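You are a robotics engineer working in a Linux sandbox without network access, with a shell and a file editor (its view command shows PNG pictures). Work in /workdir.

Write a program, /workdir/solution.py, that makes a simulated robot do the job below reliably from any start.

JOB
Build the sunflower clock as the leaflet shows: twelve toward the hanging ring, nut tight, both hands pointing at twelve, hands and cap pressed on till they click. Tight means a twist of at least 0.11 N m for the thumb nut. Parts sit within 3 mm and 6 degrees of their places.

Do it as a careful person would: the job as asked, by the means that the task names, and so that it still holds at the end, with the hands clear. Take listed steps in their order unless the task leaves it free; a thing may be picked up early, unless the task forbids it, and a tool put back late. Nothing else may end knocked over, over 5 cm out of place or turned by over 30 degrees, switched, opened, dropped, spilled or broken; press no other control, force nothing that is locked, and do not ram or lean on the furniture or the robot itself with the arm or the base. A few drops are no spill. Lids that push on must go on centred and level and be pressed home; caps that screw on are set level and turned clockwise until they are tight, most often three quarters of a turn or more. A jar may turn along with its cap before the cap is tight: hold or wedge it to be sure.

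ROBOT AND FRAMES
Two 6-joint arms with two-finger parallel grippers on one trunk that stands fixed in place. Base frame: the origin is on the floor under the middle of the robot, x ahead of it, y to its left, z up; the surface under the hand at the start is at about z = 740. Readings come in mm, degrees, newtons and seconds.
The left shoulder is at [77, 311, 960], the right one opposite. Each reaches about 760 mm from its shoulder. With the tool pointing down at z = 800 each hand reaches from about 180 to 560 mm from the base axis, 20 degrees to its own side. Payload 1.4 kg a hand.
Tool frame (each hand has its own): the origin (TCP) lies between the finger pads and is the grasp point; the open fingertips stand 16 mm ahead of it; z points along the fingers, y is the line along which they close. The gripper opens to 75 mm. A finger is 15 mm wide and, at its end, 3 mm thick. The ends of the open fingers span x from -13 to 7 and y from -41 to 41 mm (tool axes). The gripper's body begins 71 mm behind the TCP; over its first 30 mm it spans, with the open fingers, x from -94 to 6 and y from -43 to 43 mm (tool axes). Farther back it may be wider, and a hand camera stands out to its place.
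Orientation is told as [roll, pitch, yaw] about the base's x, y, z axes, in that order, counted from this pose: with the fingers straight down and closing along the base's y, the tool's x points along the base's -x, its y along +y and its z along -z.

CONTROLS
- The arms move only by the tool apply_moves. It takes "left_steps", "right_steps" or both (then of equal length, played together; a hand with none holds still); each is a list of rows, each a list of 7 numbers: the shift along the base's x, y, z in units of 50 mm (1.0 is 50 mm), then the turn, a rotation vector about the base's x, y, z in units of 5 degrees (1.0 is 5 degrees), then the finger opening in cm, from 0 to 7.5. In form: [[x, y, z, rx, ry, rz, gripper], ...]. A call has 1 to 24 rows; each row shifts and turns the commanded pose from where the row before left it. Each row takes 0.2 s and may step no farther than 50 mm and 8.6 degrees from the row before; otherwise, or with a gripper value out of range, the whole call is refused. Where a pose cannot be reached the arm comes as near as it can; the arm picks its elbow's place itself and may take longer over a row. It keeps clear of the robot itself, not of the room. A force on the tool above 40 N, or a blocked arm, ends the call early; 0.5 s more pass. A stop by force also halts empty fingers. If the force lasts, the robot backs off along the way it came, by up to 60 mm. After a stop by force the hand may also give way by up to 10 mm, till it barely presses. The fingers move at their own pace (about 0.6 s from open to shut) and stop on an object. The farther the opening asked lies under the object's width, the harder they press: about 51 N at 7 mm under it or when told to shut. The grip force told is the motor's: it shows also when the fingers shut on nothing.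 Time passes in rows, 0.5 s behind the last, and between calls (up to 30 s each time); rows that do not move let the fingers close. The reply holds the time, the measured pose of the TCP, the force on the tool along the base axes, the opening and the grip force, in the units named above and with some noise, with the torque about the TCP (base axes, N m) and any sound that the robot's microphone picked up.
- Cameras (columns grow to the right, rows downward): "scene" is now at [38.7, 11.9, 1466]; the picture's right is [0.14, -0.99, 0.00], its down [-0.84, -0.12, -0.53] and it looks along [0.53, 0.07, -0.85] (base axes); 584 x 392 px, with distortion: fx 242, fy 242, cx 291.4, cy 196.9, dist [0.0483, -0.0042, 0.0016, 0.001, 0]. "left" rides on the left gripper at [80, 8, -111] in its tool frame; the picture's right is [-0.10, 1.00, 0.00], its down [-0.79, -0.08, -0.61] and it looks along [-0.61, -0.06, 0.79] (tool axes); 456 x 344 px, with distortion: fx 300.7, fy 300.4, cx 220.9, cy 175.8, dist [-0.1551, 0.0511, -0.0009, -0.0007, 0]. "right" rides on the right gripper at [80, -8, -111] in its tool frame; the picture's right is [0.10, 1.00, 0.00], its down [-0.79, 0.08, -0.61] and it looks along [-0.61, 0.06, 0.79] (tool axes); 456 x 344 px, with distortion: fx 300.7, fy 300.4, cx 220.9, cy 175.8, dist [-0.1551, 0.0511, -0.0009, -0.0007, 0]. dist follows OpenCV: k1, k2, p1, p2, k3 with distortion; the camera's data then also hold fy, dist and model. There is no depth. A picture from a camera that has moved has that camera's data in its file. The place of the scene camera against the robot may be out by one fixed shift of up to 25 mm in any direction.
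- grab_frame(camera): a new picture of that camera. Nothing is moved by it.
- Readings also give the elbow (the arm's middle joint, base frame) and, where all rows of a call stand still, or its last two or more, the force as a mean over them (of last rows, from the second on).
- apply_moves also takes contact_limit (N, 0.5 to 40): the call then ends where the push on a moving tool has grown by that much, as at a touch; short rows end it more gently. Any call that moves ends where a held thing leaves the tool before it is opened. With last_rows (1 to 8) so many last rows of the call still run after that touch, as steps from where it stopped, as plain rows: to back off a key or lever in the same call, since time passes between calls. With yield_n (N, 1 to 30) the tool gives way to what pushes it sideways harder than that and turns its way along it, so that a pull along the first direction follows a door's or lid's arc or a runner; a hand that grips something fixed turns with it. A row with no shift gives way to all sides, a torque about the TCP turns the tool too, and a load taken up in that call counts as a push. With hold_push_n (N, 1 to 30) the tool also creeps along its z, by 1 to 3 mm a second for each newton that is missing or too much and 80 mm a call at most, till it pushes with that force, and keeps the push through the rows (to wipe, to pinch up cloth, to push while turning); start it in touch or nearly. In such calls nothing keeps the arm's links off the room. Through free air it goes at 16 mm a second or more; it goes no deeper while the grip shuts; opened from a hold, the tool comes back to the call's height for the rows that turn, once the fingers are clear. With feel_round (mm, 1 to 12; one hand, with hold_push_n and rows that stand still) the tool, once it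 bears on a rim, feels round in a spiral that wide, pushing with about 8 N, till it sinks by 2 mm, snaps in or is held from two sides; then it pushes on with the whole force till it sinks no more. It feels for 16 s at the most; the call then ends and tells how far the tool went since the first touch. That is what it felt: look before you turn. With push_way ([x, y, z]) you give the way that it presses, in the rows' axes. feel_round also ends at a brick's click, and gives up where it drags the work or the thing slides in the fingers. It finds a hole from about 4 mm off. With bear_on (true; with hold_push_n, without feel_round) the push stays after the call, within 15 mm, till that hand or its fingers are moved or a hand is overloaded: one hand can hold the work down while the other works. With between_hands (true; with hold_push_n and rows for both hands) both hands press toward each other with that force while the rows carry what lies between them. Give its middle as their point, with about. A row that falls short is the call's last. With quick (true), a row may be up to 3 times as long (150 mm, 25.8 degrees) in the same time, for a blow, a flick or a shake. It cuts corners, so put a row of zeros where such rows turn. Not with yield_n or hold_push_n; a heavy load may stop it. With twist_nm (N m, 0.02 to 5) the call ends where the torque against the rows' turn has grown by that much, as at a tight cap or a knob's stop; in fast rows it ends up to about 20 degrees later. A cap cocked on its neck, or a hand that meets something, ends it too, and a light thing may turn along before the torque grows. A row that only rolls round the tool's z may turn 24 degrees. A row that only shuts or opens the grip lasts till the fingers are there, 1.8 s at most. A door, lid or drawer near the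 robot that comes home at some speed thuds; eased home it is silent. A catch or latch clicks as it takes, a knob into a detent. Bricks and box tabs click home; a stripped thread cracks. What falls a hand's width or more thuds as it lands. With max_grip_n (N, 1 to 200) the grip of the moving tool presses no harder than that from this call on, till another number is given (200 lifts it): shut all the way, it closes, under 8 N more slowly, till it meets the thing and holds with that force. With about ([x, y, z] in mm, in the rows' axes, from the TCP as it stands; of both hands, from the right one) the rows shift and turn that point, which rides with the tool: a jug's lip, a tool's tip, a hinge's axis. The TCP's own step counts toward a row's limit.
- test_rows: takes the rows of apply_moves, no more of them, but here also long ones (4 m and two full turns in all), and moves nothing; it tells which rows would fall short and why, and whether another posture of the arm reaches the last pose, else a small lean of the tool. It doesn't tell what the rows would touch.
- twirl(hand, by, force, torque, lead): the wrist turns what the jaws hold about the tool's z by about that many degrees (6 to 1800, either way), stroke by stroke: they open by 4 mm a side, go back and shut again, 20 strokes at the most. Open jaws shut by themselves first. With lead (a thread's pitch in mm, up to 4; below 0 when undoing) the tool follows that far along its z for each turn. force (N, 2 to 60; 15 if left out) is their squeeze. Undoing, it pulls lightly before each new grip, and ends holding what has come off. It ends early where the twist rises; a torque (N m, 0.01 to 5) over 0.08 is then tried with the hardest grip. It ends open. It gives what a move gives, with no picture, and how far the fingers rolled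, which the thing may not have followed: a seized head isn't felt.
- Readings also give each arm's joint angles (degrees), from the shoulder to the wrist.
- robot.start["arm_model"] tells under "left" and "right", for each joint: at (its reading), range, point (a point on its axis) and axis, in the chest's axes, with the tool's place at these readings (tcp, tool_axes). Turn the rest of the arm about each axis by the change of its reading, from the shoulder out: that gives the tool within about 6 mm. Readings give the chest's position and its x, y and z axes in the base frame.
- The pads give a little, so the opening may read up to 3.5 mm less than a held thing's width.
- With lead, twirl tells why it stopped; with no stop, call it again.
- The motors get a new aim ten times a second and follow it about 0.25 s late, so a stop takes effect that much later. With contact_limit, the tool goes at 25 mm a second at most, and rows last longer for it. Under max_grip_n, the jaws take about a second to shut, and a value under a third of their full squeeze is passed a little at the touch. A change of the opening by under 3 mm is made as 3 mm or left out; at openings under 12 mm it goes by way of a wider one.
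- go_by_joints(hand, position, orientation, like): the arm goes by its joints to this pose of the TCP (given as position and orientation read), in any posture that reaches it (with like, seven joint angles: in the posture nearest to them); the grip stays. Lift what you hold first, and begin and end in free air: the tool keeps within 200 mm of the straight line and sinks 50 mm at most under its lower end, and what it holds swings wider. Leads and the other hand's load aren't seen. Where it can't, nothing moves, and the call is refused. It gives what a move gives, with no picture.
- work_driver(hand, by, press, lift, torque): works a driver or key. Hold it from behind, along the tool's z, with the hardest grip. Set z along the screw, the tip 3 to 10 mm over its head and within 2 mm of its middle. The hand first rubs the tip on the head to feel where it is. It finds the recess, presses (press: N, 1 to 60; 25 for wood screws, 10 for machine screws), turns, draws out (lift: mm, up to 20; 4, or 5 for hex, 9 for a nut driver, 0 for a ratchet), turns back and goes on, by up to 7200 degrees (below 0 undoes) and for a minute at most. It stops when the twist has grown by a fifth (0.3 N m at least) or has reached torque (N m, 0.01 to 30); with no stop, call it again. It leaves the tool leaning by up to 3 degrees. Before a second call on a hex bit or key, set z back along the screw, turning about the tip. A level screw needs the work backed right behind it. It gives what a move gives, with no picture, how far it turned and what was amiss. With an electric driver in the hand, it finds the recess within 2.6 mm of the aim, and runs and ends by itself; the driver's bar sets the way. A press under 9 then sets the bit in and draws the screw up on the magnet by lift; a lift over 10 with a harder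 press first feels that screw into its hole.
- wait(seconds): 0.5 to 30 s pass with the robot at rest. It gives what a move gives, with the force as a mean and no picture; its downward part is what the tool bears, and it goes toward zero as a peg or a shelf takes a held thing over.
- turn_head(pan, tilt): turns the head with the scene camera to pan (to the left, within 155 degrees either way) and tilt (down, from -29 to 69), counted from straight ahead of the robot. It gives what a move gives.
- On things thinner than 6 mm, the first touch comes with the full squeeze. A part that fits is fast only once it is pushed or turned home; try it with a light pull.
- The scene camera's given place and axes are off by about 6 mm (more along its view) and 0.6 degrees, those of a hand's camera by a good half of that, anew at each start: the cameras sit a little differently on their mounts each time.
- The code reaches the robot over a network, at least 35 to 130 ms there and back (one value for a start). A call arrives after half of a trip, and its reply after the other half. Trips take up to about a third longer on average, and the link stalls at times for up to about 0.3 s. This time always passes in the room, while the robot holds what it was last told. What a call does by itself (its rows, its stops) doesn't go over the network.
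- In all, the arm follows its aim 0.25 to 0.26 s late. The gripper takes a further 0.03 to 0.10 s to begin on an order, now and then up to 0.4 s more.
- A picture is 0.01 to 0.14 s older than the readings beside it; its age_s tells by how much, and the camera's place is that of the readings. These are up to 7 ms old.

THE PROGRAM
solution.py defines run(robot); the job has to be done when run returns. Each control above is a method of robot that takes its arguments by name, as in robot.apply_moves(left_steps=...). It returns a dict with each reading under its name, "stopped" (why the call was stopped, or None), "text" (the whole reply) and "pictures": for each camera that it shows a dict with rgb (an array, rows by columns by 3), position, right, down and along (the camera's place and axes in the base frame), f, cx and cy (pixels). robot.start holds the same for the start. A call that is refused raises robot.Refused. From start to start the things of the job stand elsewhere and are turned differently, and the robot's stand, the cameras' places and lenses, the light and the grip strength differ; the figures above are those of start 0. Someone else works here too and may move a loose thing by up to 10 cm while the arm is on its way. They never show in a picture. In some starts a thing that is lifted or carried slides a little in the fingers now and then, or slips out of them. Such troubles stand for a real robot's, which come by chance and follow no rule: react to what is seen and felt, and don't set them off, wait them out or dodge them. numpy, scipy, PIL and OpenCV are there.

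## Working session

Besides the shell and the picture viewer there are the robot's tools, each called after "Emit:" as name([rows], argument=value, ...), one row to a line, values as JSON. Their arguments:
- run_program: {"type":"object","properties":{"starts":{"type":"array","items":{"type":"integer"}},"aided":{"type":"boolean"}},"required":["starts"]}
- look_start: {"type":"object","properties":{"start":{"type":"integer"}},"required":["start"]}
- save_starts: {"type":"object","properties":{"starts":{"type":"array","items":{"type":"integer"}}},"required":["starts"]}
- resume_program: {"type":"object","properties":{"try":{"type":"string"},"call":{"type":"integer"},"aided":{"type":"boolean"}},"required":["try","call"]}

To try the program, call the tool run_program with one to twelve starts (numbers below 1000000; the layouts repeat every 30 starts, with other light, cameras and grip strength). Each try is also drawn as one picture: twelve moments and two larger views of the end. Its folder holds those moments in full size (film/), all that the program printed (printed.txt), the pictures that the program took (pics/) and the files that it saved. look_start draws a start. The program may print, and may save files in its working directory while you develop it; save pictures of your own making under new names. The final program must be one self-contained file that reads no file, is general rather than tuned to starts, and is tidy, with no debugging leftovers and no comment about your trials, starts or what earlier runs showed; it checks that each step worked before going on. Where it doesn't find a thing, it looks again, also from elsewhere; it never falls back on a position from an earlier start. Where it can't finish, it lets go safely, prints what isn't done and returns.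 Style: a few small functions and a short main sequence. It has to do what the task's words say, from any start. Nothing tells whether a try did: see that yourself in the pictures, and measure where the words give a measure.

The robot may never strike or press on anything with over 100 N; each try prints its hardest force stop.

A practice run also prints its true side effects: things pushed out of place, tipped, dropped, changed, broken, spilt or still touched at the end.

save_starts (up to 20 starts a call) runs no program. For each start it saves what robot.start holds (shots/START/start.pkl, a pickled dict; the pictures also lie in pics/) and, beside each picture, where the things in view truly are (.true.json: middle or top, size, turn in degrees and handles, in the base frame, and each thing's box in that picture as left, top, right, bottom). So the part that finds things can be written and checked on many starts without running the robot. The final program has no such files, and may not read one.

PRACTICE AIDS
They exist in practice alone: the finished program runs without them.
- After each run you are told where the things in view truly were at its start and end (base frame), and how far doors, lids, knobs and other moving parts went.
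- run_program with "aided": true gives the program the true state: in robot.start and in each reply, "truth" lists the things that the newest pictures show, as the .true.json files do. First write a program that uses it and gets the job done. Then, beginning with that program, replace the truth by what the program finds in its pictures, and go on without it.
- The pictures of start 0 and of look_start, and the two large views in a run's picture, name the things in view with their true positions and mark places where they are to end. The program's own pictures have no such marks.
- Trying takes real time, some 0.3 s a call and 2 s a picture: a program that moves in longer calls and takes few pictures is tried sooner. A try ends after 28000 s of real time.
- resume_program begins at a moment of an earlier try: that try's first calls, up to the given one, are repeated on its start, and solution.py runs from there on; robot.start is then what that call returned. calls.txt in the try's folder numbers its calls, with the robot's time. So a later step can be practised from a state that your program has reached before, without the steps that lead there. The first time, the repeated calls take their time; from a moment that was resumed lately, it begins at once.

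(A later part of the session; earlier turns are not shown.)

```bash
cd /workdir; sed -n 1,400p solution.py
```

```text
"""Builds the sunflower clock: petals, face, thumb nut, hour hand, minute hand, cap.

Lengths are in mm and angles in degrees; a pose is a 4 x 4 matrix in the base frame.
"""
import contextlib
import functools
import itertools
from collections import namedtuple
from operator import itemgetter

import cv2
import numpy as np
from numpy.linalg import inv, norm
from scipy.ndimage import gaussian_filter1d
from scipy.spatial import ConvexHull
from scipy.spatial.transform import Rotation

TABLE, BOARD = 740.0, 749.0
SIDES = {"left": 1, "right": -1}
second = itemgetter(1)


class Missed(Exception):
    """A step did not work out as it should."""


# ---------------------------------------------------------------- poses and joints

def frame(place=(0, 0, 0), yaw=0.0, pitch=0.0, roll=0.0):
    cy, cp, cr = np.cos(np.radians([yaw, pitch, roll]))
    sy, sp, sr = np.sin(np.radians([yaw, pitch, roll]))
    return np.array([[cy * cp, cy * sp * sr - sy * cr, cy * sp * cr + sy * sr, place[0]],
                     [sy * cp, sy * sp * sr + cy * cr, sy * sp * cr - cy * sr, place[1]],
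                     [-sp, cp * sr, cp * cr, place[2]], [0, 0, 0, 1]])


FLIP = frame(pitch=180)
TIP = np.array([2.0, 0, 16])  # middle of the fingertips in the tool frame


def carry(pose, points):
    return np.asarray(points) @ pose[:3, :3].T + pose[:3, 3]


def raised(pose, height):
    return frame((0, 0, height)) @ pose


def level(pose, height):
    return frame((*pose[:2, 3], height), heading(pose))


def unit(vectors):
    return vectors / norm(vectors, axis=-1, keepdims=True)


def wrap(angle, period=360):
    return (angle + period / 2) % period - period / 2


def bearing(vector):
    return np.degrees(np.arctan2(vector[1], vector[0]))


def heading(pose):
    return bearing(pose[:2, 0])


def tilt(pose):
    return np.degrees(np.arccos(np.clip(pose[2, 2], -1, 1)))


def apart(a, b):
    return norm(a[:2, 3] - b[:2, 3])


def nudge(pose, change):
    """The pose shifted and turned (rotation vector) along its own axes."""
    step = frame(change[:3])
    step[:3, :3] = Rotation.from_rotvec(change[3:], degrees=True).as_matrix()
    return pose @ step


def gap(a, b):
    """The change that nudges pose a into pose b."""
    step = inv(a) @ b
    return np.r_[step[:3, 3], Rotation.from_matrix(step[:3, :3]).as_rotvec(degrees=True)]


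def between(a, b, share):
    return nudge(a, share * gap(a, b))


def swung(pose, pivot, place):
    """The pose turned about a pivot till it lies in line with a place."""
    turn = frame(pivot)
    turn[:3, :3] = Rotation.align_vectors([place - pivot], [pose[:3, 3] - pivot])[0].as_matrix()
    return turn @ frame(-pivot) @ pose


def shoulder(side):
    return np.array([60.0, 300 * SIDES[side], 960])


def tool_pose(side, q):
    """Joints: swing, shoulder, elbow, wrist pitch, wrist roll, spin."""
    return (frame(shoulder(side), q[0]) @ frame((20, 0, 0), pitch=q[1]) @ frame((0, 0, 264), pitch=q[2] - 90)
            @ frame((245, 0, 60), pitch=q[3] - 90) @ frame((0, 0, -74), roll=q[4]) @ frame(yaw=q[5])
            @ frame((-44, 0, -166.3)) @ FLIP)


def joints_for(side, pose):
    """The joints that give a tool pose. The arm is never quite stretched: it falls short instead."""
    wrist = carry(pose, (-44, 0, -166.3)) - shoulder(side)
    swing = bearing(wrist)
    turn = frame(yaw=-swing) @ pose @ FLIP
    pitch = np.arctan2(turn[0, 2], turn[2, 2])
    roll, spin = -np.arcsin(turn[1, 2]), np.arctan2(turn[1, 0], turn[1, 1])
    fore, up = np.hypot(245, 60), wrist[2] + 74 * np.cos(pitch)
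    out = min(norm(wrist[:2]) - 20 + 74 * np.sin(pitch), np.sqrt(max(501 ** 2 - up ** 2, 0)))
    bend = np.arccos(np.clip((out ** 2 + up ** 2 - 264 ** 2 - fore ** 2) / (2 * 264 * fore), -1, 1))
    lift = np.arctan2(out, up) - np.arctan2(fore * np.sin(bend), 264 + fore * np.cos(bend))
    elbow = bend + np.arctan2(60, 245)
    return np.r_[swing, np.degrees([lift, elbow, pitch - lift - elbow + np.pi, roll, spin])]


def joint_margin(q):
    """How many degrees the joint nearest to its limit has left."""
    return min(q[1] + 20, q[2] - 43, 160 - q[2], 85 - abs(q[3]), 80 - abs(q[4]), 112 - abs(q[5]))


def rates(function, at):
    """The Jacobian of a function."""
    base = function(at)
    return np.column_stack([(function(at + 1e-3 * e) - base) * 1e3 for e in np.eye(len(at))])


# ---------------------------------------------------------------- shapes of the parts

class Shape:
    """A body made of convex solids, each given as (colour, corner points)."""

    def __init__(self, solids, spacing=2.0):
        self.solids = solids
        self.colours = np.array([colour for colour, _ in solids])
        self.points = np.vstack([points for _, points in solids])
        self.radius = norm(self.points, axis=1).max()
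        hulls = [ConvexHull(points) for _, points in solids]
        planes = [np.unique(hull.equations.round(5), axis=0) for hull in hulls]
        self.first = np.cumsum([0] + [len(p) for p in planes[:-1]])
        self.planes = np.vstack(planes).astype(np.float32)
        self.marks = np.array([[*mark, k] for k, hull in enumerate(hulls) for mark in edge_marks(hull, spacing)])

    def cast(self, eye, rays):
        """Distance and colour of the first solid that each ray meets, in the shape's own axes."""
        normals = self.planes[:, :3]
        slope = rays.astype(np.float32) @ normals.T
        slope[slope == 0] = 1e-9
        reach = -(normals @ eye + self.planes[:, 3]).astype(np.float32) / slope
        enter = np.maximum.reduceat(np.where(slope < 0, reach, 0), self.first, axis=1)
        leave = np.minimum.reduceat(np.where(slope > 0, reach, np.inf), self.first, axis=1)
        enter[enter >= leave] = np.inf
        return enter.min(1), self.colours[enter.argmin(1)]


def edge_marks(hull, spacing):
    """Points along a solid's edges, each with the edge's direction and its two faces' normals."""
    for i, neighbours in enumerate(hull.neighbors):
        for j in neighbours[neighbours > i]:
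            one, other = hull.equations[[i, j], :3]
            if one @ other < 0.9999:
                a, b = hull.points[np.intersect1d(hull.simplices[i], hull.simplices[j])]
                count = max(1, round(norm(b - a) / spacing))
                for share in (np.arange(count) + 0.5) / count:
                    yield [*(a + share * (b - a)), *unit(b - a), *one, *other]


def slab(half_outline, low, high, yaw=0.0):
    """A prism whose outline is mirrored in its x axis."""
    corners = [(x, y * s, z) for x, y in half_outline for s in (1, -1) for z in (low, high)]
    return carry(frame(yaw=yaw), np.unique(corners, axis=0))


def box(*ranges):
    return np.array(list(itertools.product(*ranges)), float)


def lathe(*profile, sides=24):
    angles = np.arange(sides) * 2 * np.pi / sides
    return np.array([(r * np.cos(a), r * np.sin(a), z) for r, z in profile for a in angles])


def clock_hand(colour, blade, bore):
    return Shape([(colour, lathe((9, 0), (9, 8.5), (8.5, 9))), (colour, slab(blade, 0, 3)),
                  ("hole", lathe((bore, 8.9), (bore, 9.05), sides=12))], 1.5)


@functools.cache
def fingers(opening):
    levels = [(16, -2, 0, 3.0), (-10.5, -27, 0.4, 7.5), (-55, -69, 22, 26)]
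    solids = []
    for s in (1, -1):
        rings = [[(x, s * (opening / 2 + y), z) for x, y in ((far, inner), (6, inner), (6, outer), (far, inner + 1))]
                 for z, far, inner, outer in levels]
        solids += [("dark", np.array(rings[0] + rings[1])), ("dark", np.array(rings[1] + rings[2]))]
    return Shape(solids)


PALM = Shape([("palm", box((-94, 10), (-70, 70), (-110, -60)))], 50)
TRAY = Shape([("grey", box((-170, 170), (-420, 420), (TABLE - BOARD, 0)))], 8)
ROUND_TRAY = Shape([("leaflet", box((180, 400), (-235, 235), (0, 300))),
                    ("counter", box((-400, 400), (-900, -585), (0, 220)))], 500)
STAND = Shape([("stand", box((0, 172), (-700, 700), (0, 895)))], 500)

# The clock's origin is the middle of the star's top, with x toward the hanging ring.
STAR = BOARD + 24
RING = np.array([135.0, 0, -3])
SLOTS = [frame(yaw=22.5 + 45 * k) @ frame((85, 0, 0)) for k in range(8)]
FACE_SEAT, NUT_SEAT, HOUR_SEAT, MINUTE_SEAT, CAP_SEAT = (frame((0, 0, z)) for z in (10, 28, 38.7, 50, 59))
BACK_SHAPE = Shape(
    [("foot", lathe((87, -24), (87, -5.5), sides=32)), ("orange", lathe((98.1, -5.5), (98.1, 0), sides=48)),
     ("green", np.vstack([slab([(33.15, 11.15)], 0, 7.35, 22.5 + 45 * k) for k in range(8)])),
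     ("boss", box((-7.8, 7.8), (-7.8, 7.8), (7.35, 23))), ("metal", lathe((4.3, 23), (4.3, 38.7), sides=12)),
     ("metal", lathe((3, 38.7), (3, 50), sides=12)), ("metal", lathe((2, 50), (2, 66), sides=12))]
    + [("orange", slab([(125, 0), (113, 12.4), (102, 20.2), (90, 26.5)], -5.5, 0, 45 * k)) for k in range(8)]
    + [("green", slab([(34.9, 2.4), (59.15, 16.07)], 0, 7.35, 45 * k)) for k in range(8)], 2.5)
PETAL_SHAPE = Shape([
    ("yellow", slab([(-50, 9.85), (-21.6, 6.7)], 0, 10)),
    ("yellow", slab([(-21.6, 11.4), (-8.9, 19.5), (7.9, 22.4), (25.7, 18.4), (40.1, 9), (50, 0)], 0, 10))])
FACE_SHAPE = Shape([("brown", lathe((66, 0), (66, 5), sides=64)), ("brown", lathe((18, 5), (18, 18))),
                    ("hole", box((-8.4, 8.4), (-8.4, 8.4), (17.9, 18.05)))])
NUT_SHAPE = Shape([("brass", lathe((13.3, 0), (14, 0.7), (14, 8.3), (13.3, 9), sides=32)),
                   ("hole", lathe((5, 8.9), (5, 9.05), sides=16))])
HOUR_SHAPE = clock_hand("green", [(6, 2.9), (24.3, 6), (40, 0)], 3.2)
MINUTE_SHAPE = clock_hand("white", [(6, 3), (38, 4), (60, 0)], 2.2)
CAP_SHAPE = Shape([("red", lathe((7.4, 0), (7.5, 9.2), (4, 12)))], 1.5)
LYING_CAP_SHAPE = Shape([("red", carry(frame((-6, 0, 7.5), pitch=90), CAP_SHAPE.points))], 1.5)

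# yaws: the turns to look for; hold: where the fingertips go to grip it; turns: how the hand may stand to it;
# lean: how far the hand may lean as it sets it;
# entries: the heights over its seat at which it has to find its way in, each with the aim that this takes
Part = namedtuple("Part", "name shape colour yaws width hold turns lean entries upright", defaults=[True])
ALL_ROUND, SQUARE, ALONG, ORIGIN = range(0, 360, 15), (0, 90, 180, 270), (0, 180, 155, 205), np.zeros(3)
BACK = Part("clock back", BACK_SHAPE, "green", range(0, 45, 5), 21, (0, 0, 11), SQUARE, 45, [(0, 0)])
PETAL = Part("petal", PETAL_SHAPE, "yellow", ALL_ROUND, 45, (8, 0, 0), (180, 0), 30, [(7.35, 0.6), (2.5, 0.6)])
FACE = Part("face", FACE_SHAPE, "brown", [0], 36, (0, 0, 5), ALL_ROUND, 45, [(56, 2), (13, 0.5)])
NUT = Part("thumb nut", NUT_SHAPE, "brass", [0], 28, ORIGIN, [0], 20, [(38, 1.2), (11.7, 0.6)])
HOUR = Part("hour hand", HOUR_SHAPE, "green", ALL_ROUND, 18, ORIGIN, ALONG, 20, [(27.3, 0.6), (11.3, 0.4)])
MINUTE = Part("minute hand", MINUTE_SHAPE, "white", range(0, 360, 10), 18, ORIGIN, ALONG, 20, [(16, 0.4)])
CAP = Part("cap", CAP_SHAPE, "red", [0], 15, ORIGIN, [0], 20, [(7, 0.4)])
CAP_ON_SIDE = CAP._replace(shape=LYING_CAP_SHAPE, turns=(0, 180), upright=False)
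CAP_ON_TOP = CAP._replace(upright=False)


# ---------------------------------------------------------------- seeing

def ramp(value, zero, one):
    return np.clip((value - zero) / (one - zero), 0, 1)


TINTS = {  # how much a hue, saturation and brightness look like each colour, from 0 to 1
    "yellow": lambda h, s, v: ramp(s * h, 8, 38) * (0.4 + 0.6 * ramp(h, 34, 42)) * ramp(h, 88, 70) * ramp(v, 0.1, 0.35),
    "green": lambda h, s, v: ramp(h, 50, 90) * ramp(h, 180, 150) * ramp(s, 0.1, 0.28),
    "orange": lambda h, s, v: ramp(h, 70, 48) * ramp(h, 10, 22) * ramp(s, 0.15, 0.85),
    "brass": lambda h, s, v: ramp(h, 70, 52) * ramp(h, 28, 38) * ramp(s, 0.3, 0.75) * ramp(v, 1.3, 0.5),
    "brown": lambda h, s, v: ramp(h, 44, 28) * ramp(h, -25, -5) * ramp(s, 0.08, 0.3) * ramp(v, 0.8, 0.45),
    "red": lambda h, s, v: ramp(abs(h), 20, 6) * ramp(s, 0.25, 0.65),
    "white": lambda h, s, v: ramp(v, 0.3, 1.0) * ramp(s, 0.45, 0.2),
    "grey": lambda h, s, v: ramp(s, 0.32, 0.2) * ramp(v, 0.15, 0.22) * ramp(v, 0.66, 0.56),
    "dark": lambda h, s, v: ramp(v, 0.6, 0.15) * ramp(s, 0.8, 0.3),
    "hole": lambda h, s, v: 1 - v ** 0.4,
}


def tint(rgb, colour):
    h, s, v = np.moveaxis(cv2.cvtColor(np.float32(rgb), cv2.COLOR_RGB2HSV), -1, 0)
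    return TINTS[colour](wrap(h - 90) + 90, s, v)


def white_balance(picture):
    rgb = picture["rgb"] / 255
    grey = rgb[(tint(rgb, "grey") > 0.5) & (rgb.max(2) > 0.3)]
    return np.median(grey[:, 1:2] / grey, axis=0) if len(grey) > 500 else np.ones(3)


def camera_pose(picture):
    pose = frame(picture["position"])
    pose[:3, :3] = Rotation.from_matrix(np.c_[picture["right"], picture["down"], picture["along"]]).as_matrix()
    return pose


class View:
    """A picture, the pose it was taken from, and the (shape, pose) pairs known to stand in it."""

    def __init__(self, picture, gains, pose, things=()):
        rgb = np.float32(picture["rgb"]) / 255
        self.rgb = np.float32(np.clip(rgb * (gains + (1 - gains) * ramp(rgb, 0.9, 1)), 0, 1))
        self.focal = np.array([picture["f"], picture.get("fy", picture["f"])])
        self.centre = np.array([picture["cx"], picture["cy"]])
        self.distortion = picture.get("dist", np.zeros(5))
        self.pose, self.things = pose, list(things)

    @property
    def eye(self):
        return self.pose[:3, 3]

    def project(self, points):
        local = carry(inv(self.pose), points)
        x, y = np.moveaxis(np.clip(local[..., :2] / np.maximum(local[..., 2:], 1e-3), -3, 3), -1, 0)
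        k1, k2, p1, p2, k3 = self.distortion
        rr = np.minimum(x * x + y * y, 3)
        scale = 1 + rr * (k1 + rr * (k2 + rr * k3))
        return np.stack([x * scale + 2 * p1 * x * y + p2 * (rr + 2 * x * x),
                         y * scale + 2 * p2 * x * y + p1 * (rr + 2 * y * y)], -1) * self.focal + self.centre

    def sample(self, pixels):
        return cv2.remap(self.rgb, np.float32(pixels), None, cv2.INTER_CUBIC,
                         borderMode=cv2.BORDER_REPLICATE).clip(0, 1)

    def covers(self, pixels):
        return np.all((pixels > 4) & (pixels < np.array(self.rgb.shape[1::-1]) - 5), axis=-1)

    def cast(self, points, extra=()):
        """Along the rays through the points: how far behind each the first thing lies, and its colour."""
        rays = points - self.eye
        ways = unit(rays)
        depth, colour = np.full(len(rays), np.inf), np.full(len(rays), "", "U8")
        for shape, pose in [*self.things, *extra]:
            eye = carry(inv(pose), self.eye)
            near = np.flatnonzero((ways @ (self.eye - pose[:3, 3])) ** 2 > eye @ eye - shape.radius ** 2)
            distance, hit = shape.cast(eye, ways[near] @ pose[:3, :3])
            first = distance < depth[near]
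            depth[near[first]], colour[near[first]] = distance[first], hit[first]
        return depth - norm(rays, axis=1), colour

    def look_up(self, points, room=-8):
        """The colours at a 2-D array of points, and which of them are in view with some room behind them."""
        pixels = self.project(points)
        free = self.cast(points.reshape(-1, 3))[0].reshape(points.shape[:2]) > room
        return self.sample(pixels), self.covers(pixels) & free


def outline(view, shape, pose):
    """The marks on a shape's visible outline, with their colours and outward normals in the picture."""
    points = carry(pose, shape.marks[:, :3])
    way, one, other = (shape.marks[:, i:i + 3] @ pose[:3, :3].T for i in (3, 6, 9))
    rays = points - view.eye
    index = np.flatnonzero(((one * rays).sum(1) * (other * rays).sum(1) < 0) & view.covers(view.project(points)))
    points, rays, way = points[index], rays[index], way[index]
    out = unit(np.cross(rays, way))
    out *= (np.sign((out * (one + other)[index]).sum(1)) * (rays @ view.pose[:3, 2]) / view.focal[0])[:, None]
    colours = shape.colours[shape.marks[index, 12].astype(int)]
    keep = np.isin(colours, [*TINTS, "metal"])
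    for offset, allowance in ((-2.5, 10), (-1, 4), (1, 10), (3, 10)):
        behind, seen = view.cast(points + offset * out, [(shape, pose)])
        keep &= ((seen == colours) == (offset < 0)) & (behind > -allowance - 3 * norm(offset * out, axis=1))
    pixels = view.project(points)
    normals = unit(view.project(points + 0.1 * way) - pixels)[:, ::-1] * [1, -1]
    normals *= np.sign((normals * (view.project(points + out) - pixels)).sum(1))[:, None]
    return shape.marks[index[keep], :3], colours[keep], pixels[keep], normals[keep]


def find_edges(view, colours, pixels, normals, reach):
    """Along each normal: the offset in pixels at which the colour ends, and how sure that is."""
    steps = np.arange(-reach - 3, reach + 3.01, 0.5)
    lines = pixels[:, None] + steps[:, None] * normals[:, None]
    strips = sum(view.sample(lines + k * normals[:, None, ::-1] * [1, -1]) for k in (-1, 0, 1)) / 3
    drop = np.full(strips.shape[:2], 0.12)
    for colour in set(colours) - {"metal"}:
        own = tint(strips[colours == colour], colour)
        drop[colours == colour] = -6.3 * gaussian_filter1d(own, 2.5, axis=1, order=1)
    slope = norm(gaussian_filter1d(strips, 1.2, axis=1, order=1), axis=2)
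    peak = (slope >= np.roll(slope, 1, 1)) & (slope > np.roll(slope, -1, 1)) & (abs(steps) <= reach)
    best = (peak * drop * np.sqrt(slope) * np.exp(-0.5 * (steps / reach) ** 2)).argmax(1).clip(1, len(steps) - 2)
    row = np.arange(len(best))
    before, at, after = (slope[row, best + k] for k in (-1, 0, 1))
    fine = np.clip((before - after) / np.minimum(before - 2 * at + after, -1e-9), -1, 1) / 4
    return steps[best] + fine, ramp(drop[row, best], 0.02, 0.16) * ramp(at, 0.003, 0.012) * peak[row, best]


def edge_terms(view, shape, pose, reach):
    """Per outline mark: how it moves with the pose, how far off it is, and its weight."""
    marks, colours, pixels, normals = outline(view, shape, pose)
    if len(marks) == 0:
        return np.zeros((0, 8))
    slopes = rates(lambda change: (view.project(carry(nudge(pose, change), marks)) * normals).sum(1), np.zeros(6))
    return np.column_stack([slopes, *find_edges(view, colours, pixels, normals, reach)])


def fit(view, shape, guess, slack, reaches=(12, 8, 5, 3, 2, 2), axes=np.eye(4), first_step=np.zeros(3)):
    """The pose near a guess that lays the shape's outline on the picture's edges, and the share that agrees.

    The slack tells how far the pose may stray along and round some axes that are fixed to the shape.
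    """
    stray = rates(lambda change: gap(axes, nudge(np.eye(4), change) @ axes) / slack, np.zeros(6))
    pose, pull = frame(first_step) @ guess, stray.T @ stray
    for reach in reaches:
        terms = edge_terms(view, shape, pose, reach)
        if len(terms) < 12:
            return pose, 0.0
```

View /workdir/runs/054_start227/film.png

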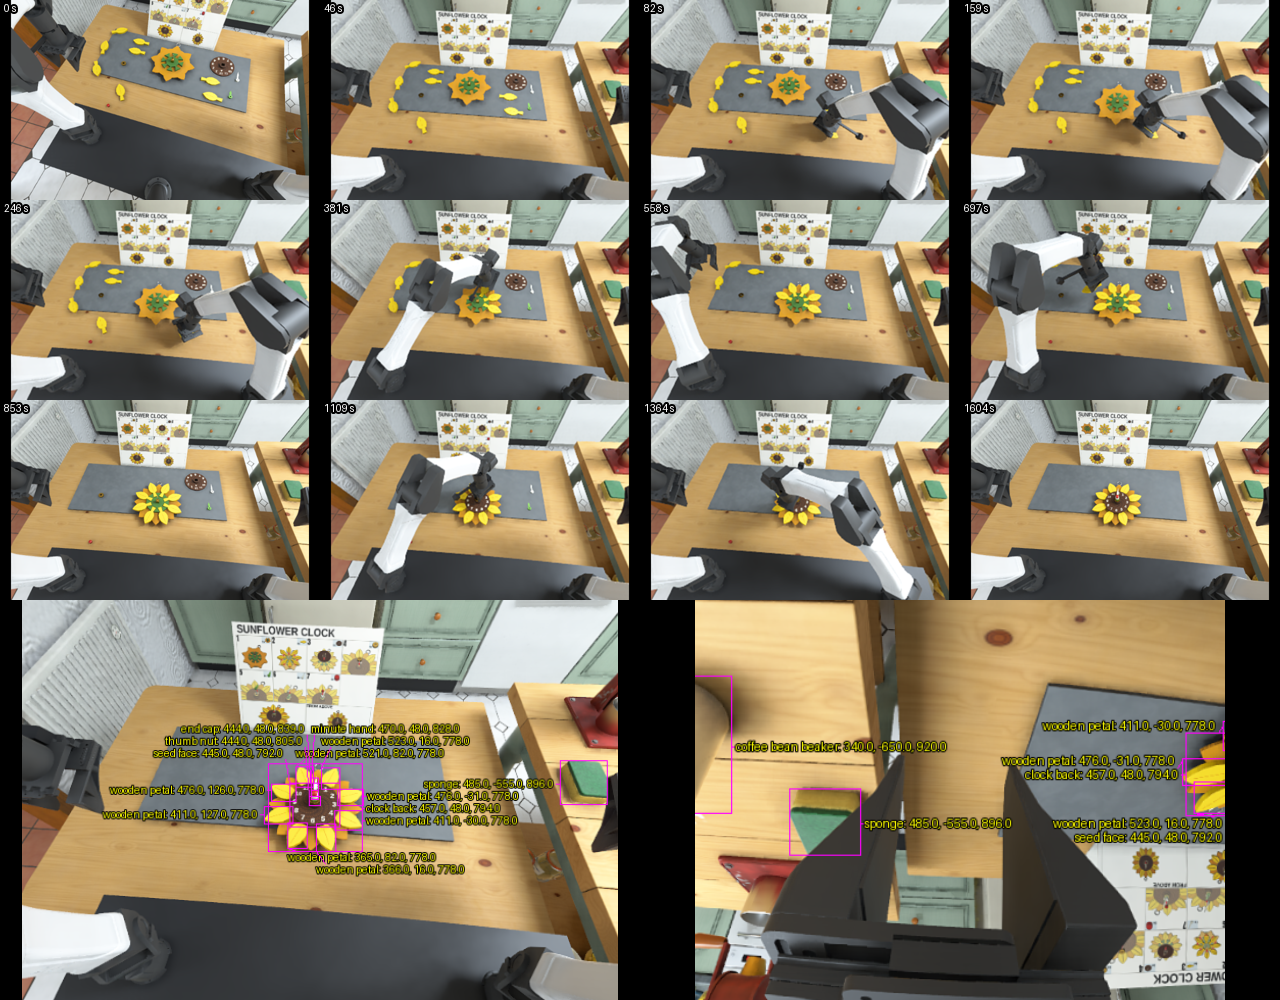

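```bash
cd /workdir; ls -ld --time-style=full-iso runs/053_* runs/054_* | awk '{print $7,$9}' | sort; ls runs | sed 's/.*start//' | sort -n | uniq | tr '\n' ' '
```

```text
22:20:26.275744899 runs/053_start204
22:26:18.491759755 runs/053_start213
22:26:52.459761187 runs/053_start209
22:26:52.463761188 runs/053_start207
22:27:03.919021984 runs/053_start206
22:27:48.859763566 runs/053_start205
22:27:52.943763738 runs/053_start208
22:28:12.607764568 runs/053_start228
22:28:31.483765364 runs/053_start201
22:30:01.799769173 runs/053_start210
22:32:17.783774909 runs/053_start200
22:32:31.255775477 runs/053_start203
23:18:15.403891221 runs/054_start221
23:19:31.159894416 runs/054_start219
23:19:32.283894463 runs/054_start202
23:21:08.019898501 runs/054_start215
23:21:08.247898511 runs/054_start238
23:21:35.499899660 runs/054_start223
23:22:21.171901587 runs/054_start225
23:22:23.395901681 runs/054_start230
23:24:22.399906700 runs/054_start227
23:24:26.179906859 runs/054_start233
23:25:15.011908919 runs/054_start234
23:27:18.631914133 runs/054_start211
0 1 2 3 4 5 6 7 8 9 12 14 17 19 20 21 23 29 32 34 37 42 43 44 46 47 49 51 53 59 61 62 64 72 73 74 76 77 79 81 83 89 91 94 95 98 102 103 106 107 111 115 118 119 120 122 123 126 127 129 130 131 134 135 138 139 140 141 142 143 144 145 146 147 148 149 151 152 153 154 155 156 157 158 159 164 182 183 184 186 187 188 190 192 194 196 198 199 200 201 202 203 204 205 206 207 208 209 210 211 213 215 219 221 223 225 227 228 230 233 234 238 
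```

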